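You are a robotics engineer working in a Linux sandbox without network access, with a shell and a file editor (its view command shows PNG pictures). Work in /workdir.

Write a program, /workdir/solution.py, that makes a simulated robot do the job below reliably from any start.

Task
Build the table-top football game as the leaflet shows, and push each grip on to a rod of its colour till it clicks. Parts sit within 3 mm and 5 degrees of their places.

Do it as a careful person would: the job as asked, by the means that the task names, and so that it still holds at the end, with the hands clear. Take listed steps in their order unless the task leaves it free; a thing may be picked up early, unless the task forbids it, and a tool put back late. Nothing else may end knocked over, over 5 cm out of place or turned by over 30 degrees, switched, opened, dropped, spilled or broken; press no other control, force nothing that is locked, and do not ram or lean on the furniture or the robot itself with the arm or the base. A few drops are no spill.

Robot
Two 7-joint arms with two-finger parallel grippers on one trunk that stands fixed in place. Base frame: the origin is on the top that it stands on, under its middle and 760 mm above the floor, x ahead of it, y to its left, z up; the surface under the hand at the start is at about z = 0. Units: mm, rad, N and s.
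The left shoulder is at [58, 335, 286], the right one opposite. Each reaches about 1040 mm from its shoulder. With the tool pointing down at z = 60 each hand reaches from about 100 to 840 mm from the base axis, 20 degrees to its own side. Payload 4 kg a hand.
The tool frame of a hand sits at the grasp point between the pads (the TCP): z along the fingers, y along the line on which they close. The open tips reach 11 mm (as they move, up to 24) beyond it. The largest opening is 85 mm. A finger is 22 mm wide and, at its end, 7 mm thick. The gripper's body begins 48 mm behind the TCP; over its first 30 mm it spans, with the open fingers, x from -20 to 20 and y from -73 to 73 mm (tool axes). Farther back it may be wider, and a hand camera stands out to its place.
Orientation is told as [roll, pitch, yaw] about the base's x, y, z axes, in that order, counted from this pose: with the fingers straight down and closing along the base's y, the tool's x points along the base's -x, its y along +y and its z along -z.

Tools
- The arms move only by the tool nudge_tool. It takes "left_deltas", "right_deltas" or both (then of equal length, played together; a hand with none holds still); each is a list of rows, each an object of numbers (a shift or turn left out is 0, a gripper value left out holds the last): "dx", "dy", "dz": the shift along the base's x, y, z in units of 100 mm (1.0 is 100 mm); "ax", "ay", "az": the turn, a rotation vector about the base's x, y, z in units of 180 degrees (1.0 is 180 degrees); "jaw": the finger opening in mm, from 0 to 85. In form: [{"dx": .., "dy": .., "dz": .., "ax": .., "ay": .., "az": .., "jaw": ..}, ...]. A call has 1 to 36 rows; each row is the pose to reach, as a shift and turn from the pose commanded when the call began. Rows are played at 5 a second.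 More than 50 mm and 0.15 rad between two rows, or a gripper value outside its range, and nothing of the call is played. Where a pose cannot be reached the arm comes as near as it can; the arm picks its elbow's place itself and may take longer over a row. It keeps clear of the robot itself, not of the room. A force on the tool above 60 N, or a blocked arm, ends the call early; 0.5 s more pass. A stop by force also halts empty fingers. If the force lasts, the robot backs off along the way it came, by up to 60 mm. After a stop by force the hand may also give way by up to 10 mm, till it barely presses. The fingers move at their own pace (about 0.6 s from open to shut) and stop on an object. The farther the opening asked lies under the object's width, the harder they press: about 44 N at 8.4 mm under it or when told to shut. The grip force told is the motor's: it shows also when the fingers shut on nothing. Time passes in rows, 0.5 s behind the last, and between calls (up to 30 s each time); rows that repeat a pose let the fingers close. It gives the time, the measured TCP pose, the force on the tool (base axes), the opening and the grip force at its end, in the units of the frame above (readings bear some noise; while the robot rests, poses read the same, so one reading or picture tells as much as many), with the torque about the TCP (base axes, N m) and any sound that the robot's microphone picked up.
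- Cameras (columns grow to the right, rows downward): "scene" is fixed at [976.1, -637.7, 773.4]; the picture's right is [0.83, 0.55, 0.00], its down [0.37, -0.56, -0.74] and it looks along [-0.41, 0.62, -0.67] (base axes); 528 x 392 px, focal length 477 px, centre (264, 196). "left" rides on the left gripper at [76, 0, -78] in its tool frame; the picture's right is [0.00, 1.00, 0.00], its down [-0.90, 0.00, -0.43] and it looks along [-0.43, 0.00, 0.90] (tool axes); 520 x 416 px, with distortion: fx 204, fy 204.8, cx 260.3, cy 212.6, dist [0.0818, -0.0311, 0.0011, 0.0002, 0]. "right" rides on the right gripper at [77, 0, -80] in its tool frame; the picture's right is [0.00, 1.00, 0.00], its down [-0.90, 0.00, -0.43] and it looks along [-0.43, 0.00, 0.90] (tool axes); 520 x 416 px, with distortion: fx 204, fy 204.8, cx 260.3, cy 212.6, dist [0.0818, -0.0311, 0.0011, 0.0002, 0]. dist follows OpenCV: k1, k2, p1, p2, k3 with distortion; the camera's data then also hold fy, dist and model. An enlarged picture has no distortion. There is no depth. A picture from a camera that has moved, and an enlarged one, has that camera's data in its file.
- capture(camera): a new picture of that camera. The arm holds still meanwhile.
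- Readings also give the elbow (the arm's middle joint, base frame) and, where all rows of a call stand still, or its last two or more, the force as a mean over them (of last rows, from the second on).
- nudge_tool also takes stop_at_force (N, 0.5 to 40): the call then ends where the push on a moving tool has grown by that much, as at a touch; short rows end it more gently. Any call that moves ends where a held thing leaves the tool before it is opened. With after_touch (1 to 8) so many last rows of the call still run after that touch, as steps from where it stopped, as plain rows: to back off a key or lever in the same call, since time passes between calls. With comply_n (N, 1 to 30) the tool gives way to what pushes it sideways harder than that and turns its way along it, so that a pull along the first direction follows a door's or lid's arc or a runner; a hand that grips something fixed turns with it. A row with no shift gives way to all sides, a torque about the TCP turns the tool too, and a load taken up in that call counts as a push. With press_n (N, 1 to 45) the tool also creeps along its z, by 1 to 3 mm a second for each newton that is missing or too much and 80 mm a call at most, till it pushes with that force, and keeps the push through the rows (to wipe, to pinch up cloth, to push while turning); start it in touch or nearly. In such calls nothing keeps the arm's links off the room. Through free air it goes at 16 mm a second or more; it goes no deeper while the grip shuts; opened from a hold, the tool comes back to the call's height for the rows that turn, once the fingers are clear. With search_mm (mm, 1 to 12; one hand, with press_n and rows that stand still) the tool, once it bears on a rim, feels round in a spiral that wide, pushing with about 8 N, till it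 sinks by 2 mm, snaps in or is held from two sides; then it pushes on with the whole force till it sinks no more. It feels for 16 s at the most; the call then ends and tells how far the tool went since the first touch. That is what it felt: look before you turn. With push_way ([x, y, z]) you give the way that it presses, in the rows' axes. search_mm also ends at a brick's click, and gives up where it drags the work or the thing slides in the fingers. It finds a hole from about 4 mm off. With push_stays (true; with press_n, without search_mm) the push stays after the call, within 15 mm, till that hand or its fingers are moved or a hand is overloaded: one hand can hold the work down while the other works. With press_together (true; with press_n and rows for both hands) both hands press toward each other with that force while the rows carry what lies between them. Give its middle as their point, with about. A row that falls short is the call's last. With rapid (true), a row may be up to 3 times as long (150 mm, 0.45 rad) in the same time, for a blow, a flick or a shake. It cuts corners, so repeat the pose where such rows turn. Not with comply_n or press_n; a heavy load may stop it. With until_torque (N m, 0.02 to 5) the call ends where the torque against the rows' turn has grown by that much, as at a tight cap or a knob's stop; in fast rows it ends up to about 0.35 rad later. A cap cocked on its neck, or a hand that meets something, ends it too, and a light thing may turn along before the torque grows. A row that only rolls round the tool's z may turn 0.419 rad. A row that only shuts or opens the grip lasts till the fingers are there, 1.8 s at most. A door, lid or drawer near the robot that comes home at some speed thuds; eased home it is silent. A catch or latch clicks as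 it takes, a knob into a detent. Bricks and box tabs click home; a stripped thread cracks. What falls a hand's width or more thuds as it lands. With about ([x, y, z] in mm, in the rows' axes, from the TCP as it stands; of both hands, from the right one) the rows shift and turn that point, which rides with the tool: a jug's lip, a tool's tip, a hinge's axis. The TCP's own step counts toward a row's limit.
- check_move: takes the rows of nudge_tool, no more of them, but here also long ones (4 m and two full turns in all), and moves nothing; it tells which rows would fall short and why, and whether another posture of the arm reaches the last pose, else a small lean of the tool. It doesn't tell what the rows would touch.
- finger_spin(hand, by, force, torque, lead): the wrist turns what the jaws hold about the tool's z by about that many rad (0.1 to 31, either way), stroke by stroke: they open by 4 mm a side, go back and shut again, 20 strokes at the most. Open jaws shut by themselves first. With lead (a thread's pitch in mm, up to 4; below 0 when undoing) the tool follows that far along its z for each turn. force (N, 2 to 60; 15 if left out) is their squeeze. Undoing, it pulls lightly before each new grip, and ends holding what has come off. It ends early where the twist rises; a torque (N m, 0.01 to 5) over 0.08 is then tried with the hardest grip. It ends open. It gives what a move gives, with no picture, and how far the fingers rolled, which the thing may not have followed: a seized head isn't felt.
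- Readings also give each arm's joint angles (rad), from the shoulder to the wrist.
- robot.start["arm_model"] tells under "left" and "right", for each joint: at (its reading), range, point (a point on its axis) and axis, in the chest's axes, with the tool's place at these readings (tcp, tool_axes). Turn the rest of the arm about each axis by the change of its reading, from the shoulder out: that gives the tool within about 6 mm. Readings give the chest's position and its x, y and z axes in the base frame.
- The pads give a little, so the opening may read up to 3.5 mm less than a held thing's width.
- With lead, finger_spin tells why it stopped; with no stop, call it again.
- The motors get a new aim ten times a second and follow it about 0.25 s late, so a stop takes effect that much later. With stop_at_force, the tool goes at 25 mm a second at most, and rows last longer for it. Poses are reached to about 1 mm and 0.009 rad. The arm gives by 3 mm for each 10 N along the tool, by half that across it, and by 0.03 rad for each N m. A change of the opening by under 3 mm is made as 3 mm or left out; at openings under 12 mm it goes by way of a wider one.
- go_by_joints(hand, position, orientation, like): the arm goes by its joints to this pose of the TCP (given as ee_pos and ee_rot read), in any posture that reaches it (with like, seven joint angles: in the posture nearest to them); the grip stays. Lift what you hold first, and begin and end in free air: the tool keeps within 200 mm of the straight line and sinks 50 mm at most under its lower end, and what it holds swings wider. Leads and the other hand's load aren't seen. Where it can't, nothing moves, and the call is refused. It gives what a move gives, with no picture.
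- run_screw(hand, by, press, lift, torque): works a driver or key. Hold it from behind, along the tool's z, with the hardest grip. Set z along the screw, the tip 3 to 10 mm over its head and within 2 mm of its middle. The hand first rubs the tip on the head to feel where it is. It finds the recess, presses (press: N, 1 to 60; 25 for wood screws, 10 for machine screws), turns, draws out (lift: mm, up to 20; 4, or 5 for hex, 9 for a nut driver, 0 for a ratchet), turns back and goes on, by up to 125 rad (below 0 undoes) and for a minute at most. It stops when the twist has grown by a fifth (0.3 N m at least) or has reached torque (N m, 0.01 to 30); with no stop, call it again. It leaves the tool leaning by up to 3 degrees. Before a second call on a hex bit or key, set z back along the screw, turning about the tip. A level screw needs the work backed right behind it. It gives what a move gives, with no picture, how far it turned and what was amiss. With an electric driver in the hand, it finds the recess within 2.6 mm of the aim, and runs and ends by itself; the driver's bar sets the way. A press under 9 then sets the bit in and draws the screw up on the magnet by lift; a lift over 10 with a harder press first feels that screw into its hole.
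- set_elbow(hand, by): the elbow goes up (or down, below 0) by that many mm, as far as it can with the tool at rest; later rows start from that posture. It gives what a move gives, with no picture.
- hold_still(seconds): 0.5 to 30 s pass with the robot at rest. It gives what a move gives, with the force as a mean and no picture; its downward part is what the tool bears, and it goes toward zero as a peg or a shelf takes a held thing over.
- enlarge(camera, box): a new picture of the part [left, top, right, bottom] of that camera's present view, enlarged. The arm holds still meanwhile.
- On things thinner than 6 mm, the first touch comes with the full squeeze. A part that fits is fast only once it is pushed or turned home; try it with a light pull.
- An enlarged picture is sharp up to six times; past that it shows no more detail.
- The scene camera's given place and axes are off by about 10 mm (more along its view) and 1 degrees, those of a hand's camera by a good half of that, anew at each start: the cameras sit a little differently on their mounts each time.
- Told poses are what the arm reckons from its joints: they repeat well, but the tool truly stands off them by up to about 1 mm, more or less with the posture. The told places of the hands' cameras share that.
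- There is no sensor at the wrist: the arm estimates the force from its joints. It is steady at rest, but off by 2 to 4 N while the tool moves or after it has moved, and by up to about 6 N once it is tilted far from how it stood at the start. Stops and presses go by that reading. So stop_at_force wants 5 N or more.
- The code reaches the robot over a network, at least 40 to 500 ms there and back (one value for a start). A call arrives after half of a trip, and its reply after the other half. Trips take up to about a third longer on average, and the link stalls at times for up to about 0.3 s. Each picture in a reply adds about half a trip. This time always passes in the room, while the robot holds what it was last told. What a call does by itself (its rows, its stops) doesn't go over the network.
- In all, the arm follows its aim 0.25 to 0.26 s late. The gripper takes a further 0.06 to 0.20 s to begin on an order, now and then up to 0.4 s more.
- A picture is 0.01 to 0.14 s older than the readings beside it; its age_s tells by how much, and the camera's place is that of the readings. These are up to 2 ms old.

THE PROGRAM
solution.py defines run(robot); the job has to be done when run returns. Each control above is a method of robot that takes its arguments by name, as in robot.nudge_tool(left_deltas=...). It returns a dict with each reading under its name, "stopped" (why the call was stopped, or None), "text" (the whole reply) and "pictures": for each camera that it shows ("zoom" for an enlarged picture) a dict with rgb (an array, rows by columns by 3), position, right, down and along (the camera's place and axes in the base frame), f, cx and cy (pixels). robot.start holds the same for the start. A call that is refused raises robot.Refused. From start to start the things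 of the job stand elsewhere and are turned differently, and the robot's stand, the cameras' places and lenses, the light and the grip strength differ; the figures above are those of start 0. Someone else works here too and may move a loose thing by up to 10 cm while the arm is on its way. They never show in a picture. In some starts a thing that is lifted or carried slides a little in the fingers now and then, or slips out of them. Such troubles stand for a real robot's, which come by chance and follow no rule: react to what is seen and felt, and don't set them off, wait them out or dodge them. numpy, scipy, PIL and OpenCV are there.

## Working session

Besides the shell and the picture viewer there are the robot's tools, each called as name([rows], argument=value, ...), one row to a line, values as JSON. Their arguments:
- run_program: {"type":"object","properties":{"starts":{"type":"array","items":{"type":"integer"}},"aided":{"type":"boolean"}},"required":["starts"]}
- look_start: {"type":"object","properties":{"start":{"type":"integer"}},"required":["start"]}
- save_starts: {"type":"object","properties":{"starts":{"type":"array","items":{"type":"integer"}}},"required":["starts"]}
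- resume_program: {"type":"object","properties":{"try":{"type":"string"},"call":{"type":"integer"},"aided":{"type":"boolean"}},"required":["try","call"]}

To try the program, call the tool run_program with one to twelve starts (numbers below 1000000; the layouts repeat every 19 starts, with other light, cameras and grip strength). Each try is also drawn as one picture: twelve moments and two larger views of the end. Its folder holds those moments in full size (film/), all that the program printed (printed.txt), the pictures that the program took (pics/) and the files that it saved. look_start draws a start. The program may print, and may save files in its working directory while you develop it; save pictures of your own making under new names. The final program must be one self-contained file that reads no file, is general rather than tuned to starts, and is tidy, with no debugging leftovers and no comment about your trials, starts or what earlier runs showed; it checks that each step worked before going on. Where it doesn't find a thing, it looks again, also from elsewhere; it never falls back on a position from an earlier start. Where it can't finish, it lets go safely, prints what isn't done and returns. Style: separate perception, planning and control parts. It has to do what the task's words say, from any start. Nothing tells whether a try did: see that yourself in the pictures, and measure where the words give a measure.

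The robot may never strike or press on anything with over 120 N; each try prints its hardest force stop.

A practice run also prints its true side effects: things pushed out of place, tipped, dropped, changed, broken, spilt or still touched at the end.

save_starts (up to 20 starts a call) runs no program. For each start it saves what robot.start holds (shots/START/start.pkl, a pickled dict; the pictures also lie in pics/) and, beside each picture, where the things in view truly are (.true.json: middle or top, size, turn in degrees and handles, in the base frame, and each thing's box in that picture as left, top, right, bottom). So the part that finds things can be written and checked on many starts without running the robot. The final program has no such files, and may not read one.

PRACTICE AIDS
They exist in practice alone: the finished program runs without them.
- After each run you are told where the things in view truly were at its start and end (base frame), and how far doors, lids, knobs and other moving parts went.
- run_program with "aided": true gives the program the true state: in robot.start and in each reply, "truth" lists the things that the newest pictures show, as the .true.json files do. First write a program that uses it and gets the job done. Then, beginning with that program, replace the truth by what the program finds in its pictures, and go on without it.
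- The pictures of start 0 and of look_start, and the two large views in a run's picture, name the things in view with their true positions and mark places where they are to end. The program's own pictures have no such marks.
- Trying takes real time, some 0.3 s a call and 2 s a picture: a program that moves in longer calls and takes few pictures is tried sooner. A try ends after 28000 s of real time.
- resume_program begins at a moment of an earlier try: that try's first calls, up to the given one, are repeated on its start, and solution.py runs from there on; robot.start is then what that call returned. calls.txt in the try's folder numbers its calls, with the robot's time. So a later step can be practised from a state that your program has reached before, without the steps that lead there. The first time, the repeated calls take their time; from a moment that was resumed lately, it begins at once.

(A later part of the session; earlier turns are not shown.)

```bash
cd /workdir && cat lib0.py kin0.py solution.py mz.py mont.py; ls shots/0 shots/0/pics; cat shots/0/pics/000_scene.true.json | head -c 3000
```

```text
import numpy as np, cv2, math
from scipy.spatial.transform import Rotation as Rot
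R0=np.diag([-1.,1,-1])
def ori(roll=0,pitch=0,yaw=0): return Rot.from_euler('xyz',[roll,pitch,yaw],degrees=True).as_matrix()@R0
class B:
    def __init__(s,robot):
        s.r=robot; s.last=robot.start; s.cmd={}
        for h in ('left','right'): s.cmd[h]=s.pose(h)
    def pose(s,h):
        return np.array(s.last[h+'_ee_pos'],float), Rot.from_euler('xyz',s.last[h+'_ee_rot']).as_matrix()@R0
    def go(s,h,p,R=None,jaw=None,step=40,astep=0.13,via=None,hold=0,**kw):
        p0,Ra=s.cmd[h]; p=np.array(p,float)
        if R is None: R=Ra
        w=Rot.from_matrix(R@Ra.T).as_rotvec()
        n=max(1,int(math.ceil(max(np.linalg.norm(p-p0)/step,np.linalg.norm(w)/astep))))
        k=0
        while k<n:
            m=min(36-hold,n-k); rows=[]
            for i in list(range(1,m+1))+[m]*hold:
                d=(p-p0)*i/n/100; a=w*i/n/np.pi
                row=dict(dx=d[0],dy=d[1],dz=d[2],ax=a[0],ay=a[1],az=a[2])
                if jaw is not None: row['jaw']=jaw
                rows.append({k_:float(v) for k_,v in row.items()})
            s.last=s.r.nudge_tool(**{h+'_deltas':rows},**kw); k+=m
            if s.last['stopped']: print('STOP',s.last['stopped']); break
        s.cmd[h]=(p,R)
        q,Q=s.pose(h)
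        e=np.linalg.norm(q-p); ea=np.linalg.norm(Rot.from_matrix(Q@R.T).as_rotvec())
        if e>3 or ea>0.03 or s.last['stopped']:
            print('off',h,e,ea,s.last['text']); s.cmd[h]=(q,Q)
        return s.last
    def goj(s,h,p,R,**kw):
        e=Rot.from_matrix(R@R0.T).as_euler('xyz')
        s.last=s.r.go_by_joints(hand=h,position=[float(x) for x in p],orientation=[float(x) for x in e],**kw)
        s.cmd[h]=(np.array(p,float),R)
        return s.last
    def zoom(s,h,pt,k=4):
        c=s.r.capture(camera=h)['pictures'][h] if not hasattr(s,'_c') or s._c[0]!=(h,s.last['time']) else s._c[1]
        s._c=((h,s.last['time']),c)
        d=np.array(pt)-c['position']; z=d@c['along']
        u=c['cx']+c['f']*(d@c['right'])/z; v=c['cy']+c['f']*(d@c['down'])/z
        H,W=c['rgb'].shape[:2]; w,hh=W/k/2,H/k/2
        u=np.clip(u,w,W-w); v=np.clip(v,hh,H-hh)
        return s.r.enlarge(camera=h,box=[int(u-w),int(v-hh),int(u+w),int(v+hh)])
def cam_tcp(R,target,dist):
    """TCP so that the hand camera looks at target from dist"""
    along=R@np.array([-0.431,0,0.9023])
    return np.array(target)-dist*along-R@np.array([76,0,-78.])
class Arm:
    def __init__(s, model, start):
        A=np.array(start['chest axes'],float).T; c=np.array(start['chest position'],float)
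        s.q0=np.array(model['at']); s.lo,s.hi=np.array(model['range']).T
        s.pt=np.array(model['point'])@A.T+c; s.ax=np.array(model['axis'])@A.T
        s.ax/=np.linalg.norm(s.ax,axis=1)[:,None]
        s.tcp=A@model['tcp']+c; s.R=Rot.from_matrix(A@np.array(model['tool_axes']).T).as_matrix()
    def fk(s,q):
        q=np.atleast_2d(q); n=len(q); R=np.tile(np.eye(3),(n,1,1)); t=np.zeros((n,3)); P=[];X=[]
        for j in range(7):
            P.append(R@s.pt[j]+t); X.append(R@s.ax[j])
            r=Rot.from_rotvec(np.outer(q[:,j]-s.q0[j],s.ax[j])).as_matrix()
            R=R@r; t=P[-1]-R@s.pt[j]
        return np.stack(P,1),np.stack(X,1),R@s.tcp+t,R@s.R
    def ik(s,p,R,q,it=60):
        q=np.array(q,float)
        for _ in range(it):
            P,X,tp,tR=s.fk(q)
            e=np.hstack([(p-tp)/300,Rot.from_matrix(R@tR.transpose(0,2,1)).as_rotvec()])
            J=np.concatenate([np.cross(X,tp[:,None]-P)/300,X],2).transpose(0,2,1)
            d=(J.transpose(0,2,1)@np.linalg.solve(J@J.transpose(0,2,1)+1e-3*np.eye(6),e[...,None]))[...,0]
            q=q+d/np.maximum(1,np.abs(d).max(1)/0.4)[:,None]
        q=(q+np.pi)%(2*np.pi)-np.pi
        return q,np.linalg.norm(e,axis=1)
    def best(s,p,R,near):
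        seeds=[[a,0.6,0,1.3,0,1.2,b] for a in(-0.8,0.5) for b in(-2,0,2)]+[[a,0.6,0,1.3,2.5,-1.2,b] for a in(-0.8,0.5) for b in(-2,0,2)]
        q,e=s.ik(np.array(p,float),R,seeds)
        m=np.minimum(q-s.lo,s.hi-q).min(1)
        c=np.abs(q-near).max(1)+100*(e>1e-3)+100*(m<0.1)+3*np.abs(q[:,2])
        i=c.argmin(); return q[i] if c[i]<90 else None
def look(b,h,target,dist,yaw,tilt,zooms,roll=0):
    """tilt: angle of the camera axis from vertical (25.5 = tool vertical)"""
    R=Rot.from_euler('z',yaw,degrees=True).as_matrix()@Rot.from_euler('y',25.5-tilt,degrees=True).as_matrix()@R0
    p=cam_tcp(R,target,dist)
    q=b.arm[h].best(p,R,np.array(b.last[h+'_joint angles']))
    if q is None: print('unreachable',p,yaw,tilt); return
    p0,Ra=b.cmd[h]
    if p0[2]<190: b.go(h,[p0[0],p0[1],200])
    t=b.last['time']; q0=np.array(b.last[h+'_joint angles'])
    hi=np.array([p[0],p[1],max(p[2],200)])
    q=b.arm[h].best(hi,R,q0)
    if q is None: print('unreachable hi'); return
    try: b.goj(h,hi,R,like=[float(x) for x in q])
    except Exception as e: print('refused',e); return
    q1=np.array(b.last[h+'_joint angles'])
    print('goj dt %.1f dq %.2f'%(b.last['time']-t,np.abs(q1-q0).max()),'like',q.round(2),'got',q1.round(2),'err',(b.pose(h)[0]-hi).round(1))
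    if p[2]<200: b.go(h,p,R); print('   after nudge',np.round(b.last[h+'_joint angles'],2),(b.pose(h)[0]-p).round(1))
    b.r.capture(camera=h)
    for pt,k in zooms:
        r=b.zoom(h,pt,k)
        import json; LOG.append(dict(h=h,pos=b.last[h+'_ee_pos'],rot=b.last[h+'_ee_rot'],w=b.last[h+'_width'],pic={k:v for k,v in r['pictures']['zoom'].items()}))
LOG=[]
import numpy as np, cv2, math
from scipy.spatial.transform import Rotation as Rot
R0=np.diag([-1.,1,-1])
def ori(roll=0,pitch=0,yaw=0): return Rot.from_euler('xyz',[roll,pitch,yaw],degrees=True).as_matrix()@R0
class B:
    def __init__(s,robot):
        s.r=robot; s.last=robot.start; s.cmd={}
        for h in ('left','right'): s.cmd[h]=s.pose(h)
    def pose(s,h):
        return np.array(s.last[h+'_ee_pos'],float), Rot.from_euler('xyz',s.last[h+'_ee_rot']).as_matrix()@R0
    def go(s,h,p,R=None,jaw=None,step=40,astep=0.13,via=None,hold=0,**kw):
        p0,Ra=s.cmd[h]; p=np.array(p,float)
        if R is None: R=Ra
        w=Rot.from_matrix(R@Ra.T).as_rotvec()
        n=max(1,int(math.ceil(max(np.linalg.norm(p-p0)/step,np.linalg.norm(w)/astep))))
        k=0
        while k<n:
            m=min(36-hold,n-k); rows=[]
            for i in list(range(1,m+1))+[m]*hold:
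                d=(p-p0)*i/n/100; a=w*i/n/np.pi
                row=dict(dx=d[0],dy=d[1],dz=d[2],ax=a[0],ay=a[1],az=a[2])
                if jaw is not None: row['jaw']=jaw
                rows.append({k_:float(v) for k_,v in row.items()})
            s.last=s.r.nudge_tool(**{h+'_deltas':rows},**kw); k+=m
            if s.last['stopped']: print('STOP',s.last['stopped']); break
        s.cmd[h]=(p,R)
        q,Q=s.pose(h)
        e=np.linalg.norm(q-p); ea=np.linalg.norm(Rot.from_matrix(Q@R.T).as_rotvec())
        if e>3 or ea>0.03 or s.last['stopped']:
            print('off',h,e,ea,s.last['text']); s.cmd[h]=(q,Q)
        return s.last
    def goj(s,h,p,R,**kw):
        e=Rot.from_matrix(R@R0.T).as_euler('xyz')
        s.last=s.r.go_by_joints(hand=h,position=[float(x) for x in p],orientation=[float(x) for x in e],**kw)
        s.cmd[h]=(np.array(p,float),R)
        return s.last
    def zoom(s,h,pt,k=4):
        c=s.r.capture(camera=h)['pictures'][h] if not hasattr(s,'_c') or s._c[0]!=(h,s.last['time']) else s._c[1]
        s._c=((h,s.last['time']),c)
        d=np.array(pt)-c['position']; z=d@c['along']
        u=c['cx']+c['f']*(d@c['right'])/z; v=c['cy']+c['f']*(d@c['down'])/z
        H,W=c['rgb'].shape[:2]; w,hh=W/k/2,H/k/2
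        u=np.clip(u,w,W-w); v=np.clip(v,hh,H-hh)
        return s.r.enlarge(camera=h,box=[int(u-w),int(v-hh),int(u+w),int(v+hh)])
def cam_tcp(R,target,dist):
    """TCP so that the hand camera looks at target from dist"""
    along=R@np.array([-0.431,0,0.9023])
    return np.array(target)-dist*along-R@np.array([76,0,-78.])
class Arm:
    def __init__(s, model, start):
        A=np.array(start['chest axes'],float).T; c=np.array(start['chest position'],float)
        s.q0=np.array(model['at']); s.lo,s.hi=np.array(model['range']).T
        s.pt=np.array(model['point'])@A.T+c; s.ax=np.array(model['axis'])@A.T
        s.ax/=np.linalg.norm(s.ax,axis=1)[:,None]
        s.tcp=A@model['tcp']+c; s.R=Rot.from_matrix(A@np.array(model['tool_axes']).T).as_matrix()
    def fk(s,q):
        q=np.atleast_2d(q); n=len(q); R=np.tile(np.eye(3),(n,1,1)); t=np.zeros((n,3)); P=[];X=[]
        for j in range(7):
            P.append(R@s.pt[j]+t); X.append(R@s.ax[j])
            r=Rot.from_rotvec(np.outer(q[:,j]-s.q0[j],s.ax[j])).as_matrix()
            R=R@r; t=P[-1]-R@s.pt[j]
        return np.stack(P,1),np.stack(X,1),R@s.tcp+t,R@s.R
    def ik(s,p,R,q,it=60):
        q=np.array(q,float)
        for _ in range(it):
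            P,X,tp,tR=s.fk(q)
            e=np.hstack([(p-tp)/300,Rot.from_matrix(R@tR.transpose(0,2,1)).as_rotvec()])
            J=np.concatenate([np.cross(X,tp[:,None]-P)/300,X],2).transpose(0,2,1)
            d=(J.transpose(0,2,1)@np.linalg.solve(J@J.transpose(0,2,1)+1e-3*np.eye(6),e[...,None]))[...,0]
            q=q+d/np.maximum(1,np.abs(d).max(1)/0.4)[:,None]
        q=(q+np.pi)%(2*np.pi)-np.pi
        return q,np.linalg.norm(e,axis=1)
    def best(s,p,R,near):
        seeds=[[a,0.6,0,1.3,0,1.2,b] for a in(-0.8,0.5) for b in(-2,0,2)]+[[a,0.6,0,1.3,2.5,-1.2,b] for a in(-0.8,0.5) for b in(-2,0,2)]
        q,e=s.ik(np.array(p,float),R,seeds)
        m=np.minimum(q-s.lo,s.hi-q).min(1)
        c=np.abs(q-near).max(1)+100*(e>1e-3)+100*(m<0.1)+3*np.abs(q[:,2])
        i=c.argmin(); return q[i] if c[i]<90 else None
def look(b,h,target,dist,yaw,tilt,zooms,roll=0):
    """tilt: angle of the camera axis from vertical (25.5 = tool vertical)"""
    R=Rot.from_euler('z',yaw,degrees=True).as_matrix()@Rot.from_euler('y',25.5-tilt,degrees=True).as_matrix()@R0
    p=cam_tcp(R,target,dist)
    q=b.arm[h].best(p,R,np.array(b.last[h+'_joint angles']))
    if q is None: print('unreachable',p,yaw,tilt); return
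    p0,Ra=b.cmd[h]
    if p0[2]<190: b.go(h,[p0[0],p0[1],200])
    t=b.last['time']; q0=np.array(b.last[h+'_joint angles'])
    hi=np.array([p[0],p[1],max(p[2],200)])
    q=b.arm[h].best(hi,R,q0)
    if q is None: print('unreachable hi'); return
    try: b.goj(h,hi,R,like=[float(x) for x in q])
    except Exception as e: print('refused',e); return
    q1=np.array(b.last[h+'_joint angles'])
    print('goj dt %.1f dq %.2f'%(b.last['time']-t,np.abs(q1-q0).max()),'like',q.round(2),'got',q1.round(2),'err',(b.pose(h)[0]-hi).round(1))
    if p[2]<200: b.go(h,p,R); print('   after nudge',np.round(b.last[h+'_joint angles'],2),(b.pose(h)[0]-p).round(1))
    b.r.capture(camera=h)
    for pt,k in zooms:
        r=b.zoom(h,pt,k)
        import json; LOG.append(dict(h=h,pos=b.last[h+'_ee_pos'],rot=b.last[h+'_ee_rot'],w=b.last[h+'_width'],pic={k:v for k,v in r['pictures']['zoom'].items()}))
LOG=[]
def run(robot):
    import pickle
    b=B(robot); b.arm={h:Arm(robot.start['arm_model'][h],robot.start) for h in('left','right')}
    b.go('right',[480,-420,330])
    b.go('left',[520,150,330])
    C=np.array([575,25,10.])
    for yaw,tilt in[(0,0),(90,5),(180,0),(-90,5),(45,30),(135,30),(200,30)]:
        look(b,'left',C,330,yaw,tilt,[(C,1.6),(C+[0,120,0],3.5),(C+[0,-120,0],3.5)])
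    look(b,'left',[495,100,55],150,180,0,[([495,60,56],6),([495,130,56],6),([495,169,70],6)])
    look(b,'left',[655,130,55],200,0,50,[([655,60,50],6),([655,130,50],6),([655,169,70],6)])
    look(b,'left',[575,170,40],190,-90,50,[([575,170,35],3),([603,170,50],6),([655,169,70],6)])
    look(b,'left',[575,170,50],150,90,0,[([575,170,55],3),([603,170,55],6),([547,170,55],6)])
    G=np.array([484,351,21.])
    for yaw,tilt,d in[(106,0,170),(106,50,200),(-74,50,200),(196,50,200),(16,50,200),(150,45,200)]:
        look(b,'left',G,d,yaw,tilt,[(G,5)])
    for yaw,tilt,d in[(180,0,200),(90,0,200),(90,40,220)]:
        look(b,'left',[675,379,12],d,yaw,tilt,[([675,379,12],2),([595,380,12],6),([755,378,12],6)])
    look(b,'left',[484,286,12],260,90,0,[([484,286,12],1.6),([340,294,12],6),([628,278,12],6)])
    # precision of small moves
    p,R=b.cmd['left']
    for d in [[0.3,0,0],[0.3,0,0],[0.3,0,0],[0.3,0,0],[-0.5,0,0],[-0.5,0,0],[-0.5,0,0],[0,0.5,0],[0,0.5,0],[0,-0.5,0],[0,-0.5,0],[0,0,-1],[0,0,-1],[0,0,-10],[0,0,0],[0,0,0]]:
        p=p+d; b.go('left',p,R); q,Q=b.pose('left')
        print(d,(q-p).round(1),Rot.from_matrix(Q@R.T).as_rotvec().round(4),b.last['left_ft_force'],b.last['time'])
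    pickle.dump(LOG,open('views.pkl','wb'))
import cv2,glob,numpy as np,sys
# mz.py rundir cols from to [pattern]
d=sys.argv[1]; cols=int(sys.argv[2]); a=int(sys.argv[3]); b=int(sys.argv[4]); pat=sys.argv[5] if len(sys.argv)>5 else '*'
d=glob.glob(f'/workdir/runs/{d}*')[0]
fs=sorted(glob.glob(f'{d}/pics/{pat}.png'))[a:b]
print([f.split('/')[-1] for f in fs])
ims=[]
for f in fs:
    im=cv2.resize(cv2.imread(f),(520,416)); cv2.putText(im,f.split('/')[-1][:-4],(3,14),0,0.5,(0,255,255),1); ims.append(im)
while len(ims)%cols: ims.append(np.zeros_like(ims[0]))
cv2.imwrite('/workdir/v/a.png',np.vstack([np.hstack(ims[i:i+cols]) for i in range(0,len(ims),cols)]))
import pickle,numpy as np,cv2,sys
def load(i): return pickle.load(open(f'shots/{i}/start.pkl','rb'))
for cam in ['scene','left','right']:
  for k,rng in enumerate([range(0,9),range(9,18)]):
    ims=[]
    for i in rng:
        im=load(i)['pictures'][cam]['rgb'][:,:,::-1].copy()
        im=cv2.resize(im,(528,400))
        cv2.putText(im,str(i),(5,25),0,0.9,(0,255,255),2)
        ims.append(im)
    cv2.imwrite(f'v/m_{cam}{k}.png',np.vstack([np.hstack(ims[r*3:r*3+3]) for r in range(3)]))
shots/0:
pics
start.pkl

shots/0/pics:
000_left.json
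000_left.png
000_left.true.json
000_right.json
000_right.png
000_right.true.json
000_scene.json
000_scene.png
000_scene.true.json
{"time_s": 0.0, "things": [{"name": "football game case", "centre": [525.0, 25.0, 41.0], "size": [352.0, 170.0, 82.0], "yaw": 90.0, "tilt": 0, "foot_top_z": [0.0, 82.0], "box": [187, 141, 325, 268]}, {"name": "red defence rod", "centre": [443.0, -338.0, 34.0], "size": [12.0, 50.0, 230.0], "yaw": 96.0, "tilt": 90, "foot_top_z": [9.0, 59.0], "box": [66, 267, 165, 317]}, {"name": "blue attack rod", "centre": [414.0, -251.0, 34.0], "size": [12.0, 50.0, 230.0], "yaw": -84.0, "tilt": 90, "foot_top_z": [9.0, 59.0], "box": [91, 234, 185, 277]}, {"name": "red attack rod", "centre": [447.0, -383.0, 34.0], "size": [12.0, 50.0, 230.0], "yaw": 96.0, "tilt": 90, "foot_top_z": [9.0, 59.0], "box": [49, 284, 149, 337]}, {"name": "blue defence rod", "centre": [419.0, -295.0, 34.0], "size": [12.0, 50.0, 230.0], "yaw": -84.0, "tilt": 90, "foot_top_z": [9.0, 59.0], "box": [76, 248, 171, 294]}, {"name": "goal", "centre": [334.0, 385.0, 21.0], "size": [34.0, 64.0, 41.0], "yaw": 104.0, "tilt": 0, "foot_top_z": [0.0, 41.0], "box": [261, 99, 285, 121]}, {"name": "side rail", "centre": [684.0, 91.0, 6.0], "size": [304.0, 16.0, 12.0], "yaw": -74.0, "tilt": 0, "foot_top_z": [0.0, 12.0], "box": [317, 176, 350, 273]}, {"name": "red end bar", "centre": [599.0, 367.0, 6.0], "size": [178.0, 16.0, 12.0], "yaw": 174.0, "tilt": 0, "foot_top_z": [0.0, 12.0], "box": [324, 132, 385, 163]}, {"name": "goal", "centre": [438.0, 404.0, 21.0], "size": [34.0, 64.0, 41.0], "yaw": 79.0, "tilt": 0, "foot_top_z": [0.0, 41.0], "box": [296, 106, 320, 131]}, {"name": "side rail", "centre": [530.0, 311.0, 6.0], "size": [304.0, 16.0, 12.0], "yaw": 178.0, "tilt": 0, "foot_top_z": [0.0, 12.0], "box":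 [273, 127, 374, 173]}, {"name": "blue end bar", "centre": [607.0, 428.0, 6.0], "size": [178.0, 16.0, 12.0], "yaw": -171.0, "tilt": 0, "foot_top_z": [0.0, 12.0], "box": [334, 126, 399, 148]}, {"name": "red grip", "centre": [700.0, -101.0, 8.0], "size": [16.0, 16.0, 40.0], "yaw": 97.0, "tilt": 90, "foot_top_z": [0.0, 16.0], "box": [287, 272, 308, 286]}, {"name": "blue grip", "centre": [403.0, -161.0, 8.0], "size": [16.0, 16.0, 40.0], "yaw": -83.0, "tilt": 90, "foot_top_z": [0.0, 16.0], "box": [156, 231, 175, 244]}, {"name": "red grip", "centre": [668.0, -196.0, 8.0], "size": [16.0, 16.0, 40.0], "yaw": 80.0, "tilt": 90, "foot_top_z": [0.0, 16.0], "box": [247, 295, 268, 314]}, {"name": "blue grip", "centre": [371.0, -40.0, 8.0], "size": [16.0, 16.0, 40.0], "yaw": -79.0, "tilt": 90, "foot_top_z": [0.0, 16.0], "box": [181, 195, 199, 206]}, {"name": "rod holder", "centre": [431.0, -317.0, 23.0], "size": [176.0, 170.0, 45.0], "yaw": 96.0, "tilt": 0, "foot_top_z": [0.0, 45.0], "box": [49, 234, 184, 349]}]}
```

View /workdir/start0/pics/000_scene.png

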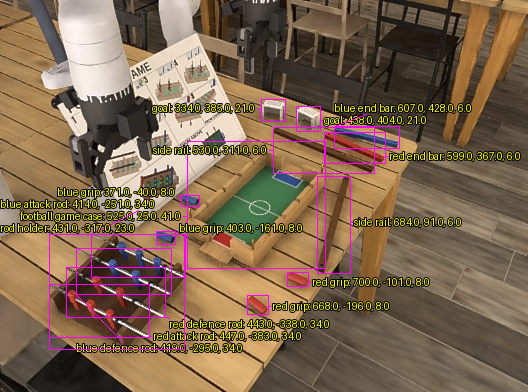

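```bash
cd /workdir && ls runs/00*/ && ls runs/003_start6/pics runs/004_start6/pics runs/005_start6/pics | head -120; python3 mz.py 004 3 0 9 '*zoom'
```

```text
runs/002_start1/:
pics

runs/003_start6/:
calls.txt
film
film.png
pics
printed.txt
solution.py

runs/004_start6/:
calls.txt
film
film.png
pics
printed.txt
solution.py

runs/005_start6/:
calls.txt
film
film.png
pics
printed.txt
solution.py

runs/006_start6/:
calls.txt
film
film.png
pics
printed.txt
solution.py
views.pkl
runs/003_start6/pics:
000_left.json
000_left.png
000_right.json
000_right.png
000_scene.json
000_scene.png
002_scene.json
002_scene.png
003_zoom.json
003_zoom.png
004_zoom.json
004_zoom.png
005_zoom.json
005_zoom.png
006_zoom.json
006_zoom.png
007_zoom.json
007_zoom.png
008_zoom.json
008_zoom.png
009_zoom.json
009_zoom.png
010_zoom.json
010_zoom.png
011_zoom.json
011_zoom.png
012_zoom.json
012_zoom.png

runs/004_start6/pics:
000_left.json
000_left.png
000_right.json
000_right.png
000_scene.json
000_scene.png
005_left.json
005_left.png
006_left.json
006_left.png
007_zoom.json
007_zoom.png
008_zoom.json
008_zoom.png
009_zoom.json
009_zoom.png
010_zoom.json
010_zoom.png
011_zoom.json
011_zoom.png
012_zoom.json
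012_zoom.png
013_zoom.json
013_zoom.png
014_zoom.json
014_zoom.png
015_zoom.json
015_zoom.png
016_zoom.json
016_zoom.png
017_zoom.json
017_zoom.png
018_zoom.json
018_zoom.png

runs/005_start6/pics:
000_left.json
000_left.png
000_right.json
000_right.png
000_scene.json
000_scene.png
005_left.json
005_left.png
006_zoom.json
006_zoom.png
008_left.json
008_left.png
009_zoom.json
009_zoom.png
012_left.json
012_left.png
013_zoom.json
013_zoom.png
014_zoom.json
014_zoom.png
017_left.json
017_left.png
019_zoom.json
019_zoom.png
020_zoom.json
020_zoom.png
021_zoom.json
021_zoom.png
023_left.json
023_left.png
024_zoom.json
024_zoom.png
025_zoom.json
025_zoom.png
028_left.json
028_left.png
029_zoom.json
029_zoom.png
030_zoom.json
030_zoom.png
032_left.json
032_left.png
033_zoom.json
033_zoom.png
036_left.json
036_left.png
037_zoom.json
037_zoom.png
039_left.json
039_left.png
040_zoom.json
040_zoom.png
041_zoom.json
['007_zoom.png', '008_zoom.png', '009_zoom.png', '010_zoom.png', '011_zoom.png', '012_zoom.png', '013_zoom.png', '014_zoom.png', '015_zoom.png']
```

View /workdir/v/a.png

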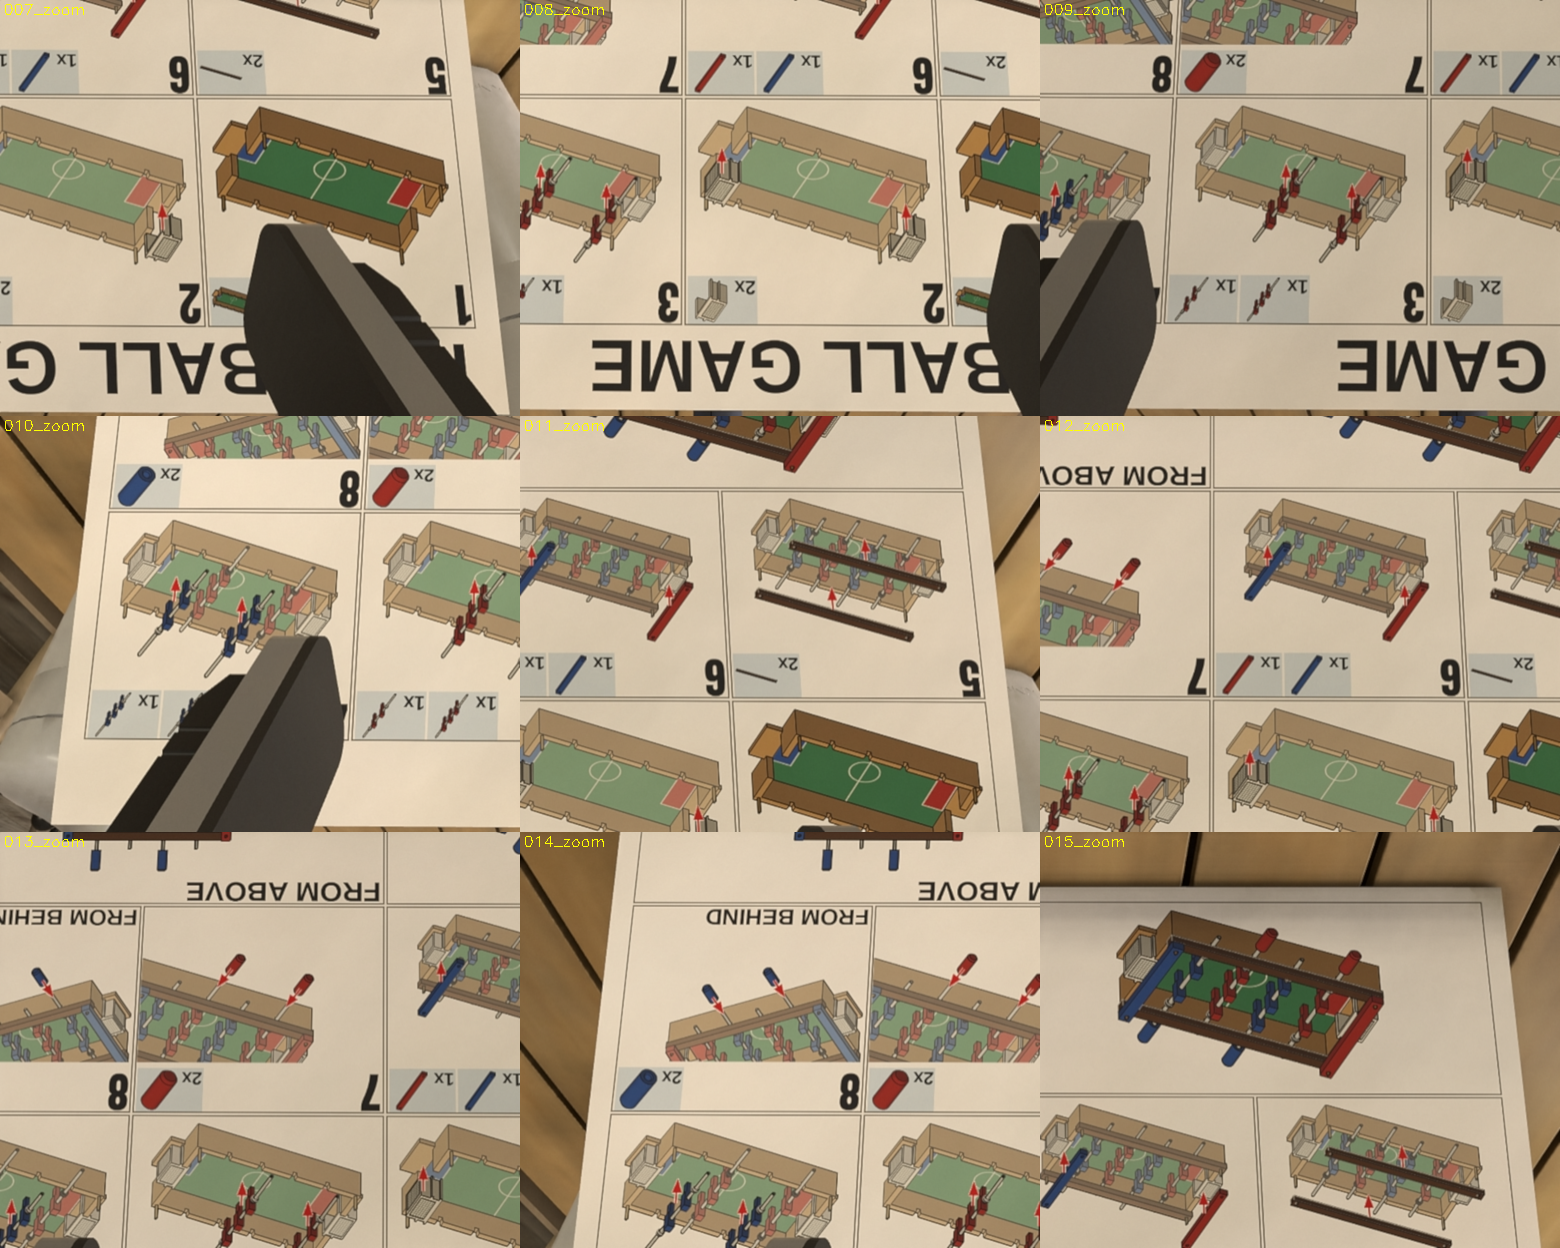

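```bash
cd /workdir && ls runs/005_start6/pics/*.png | wc -l; python3 mz.py 005 4 12 28 '*zoom'
```

```text
41
['037_zoom.png', '040_zoom.png', '041_zoom.png', '046_zoom.png', '047_zoom.png', '048_zoom.png', '052_zoom.png', '053_zoom.png', '059_zoom.png', '062_zoom.png', '063_zoom.png', '067_zoom.png']
```

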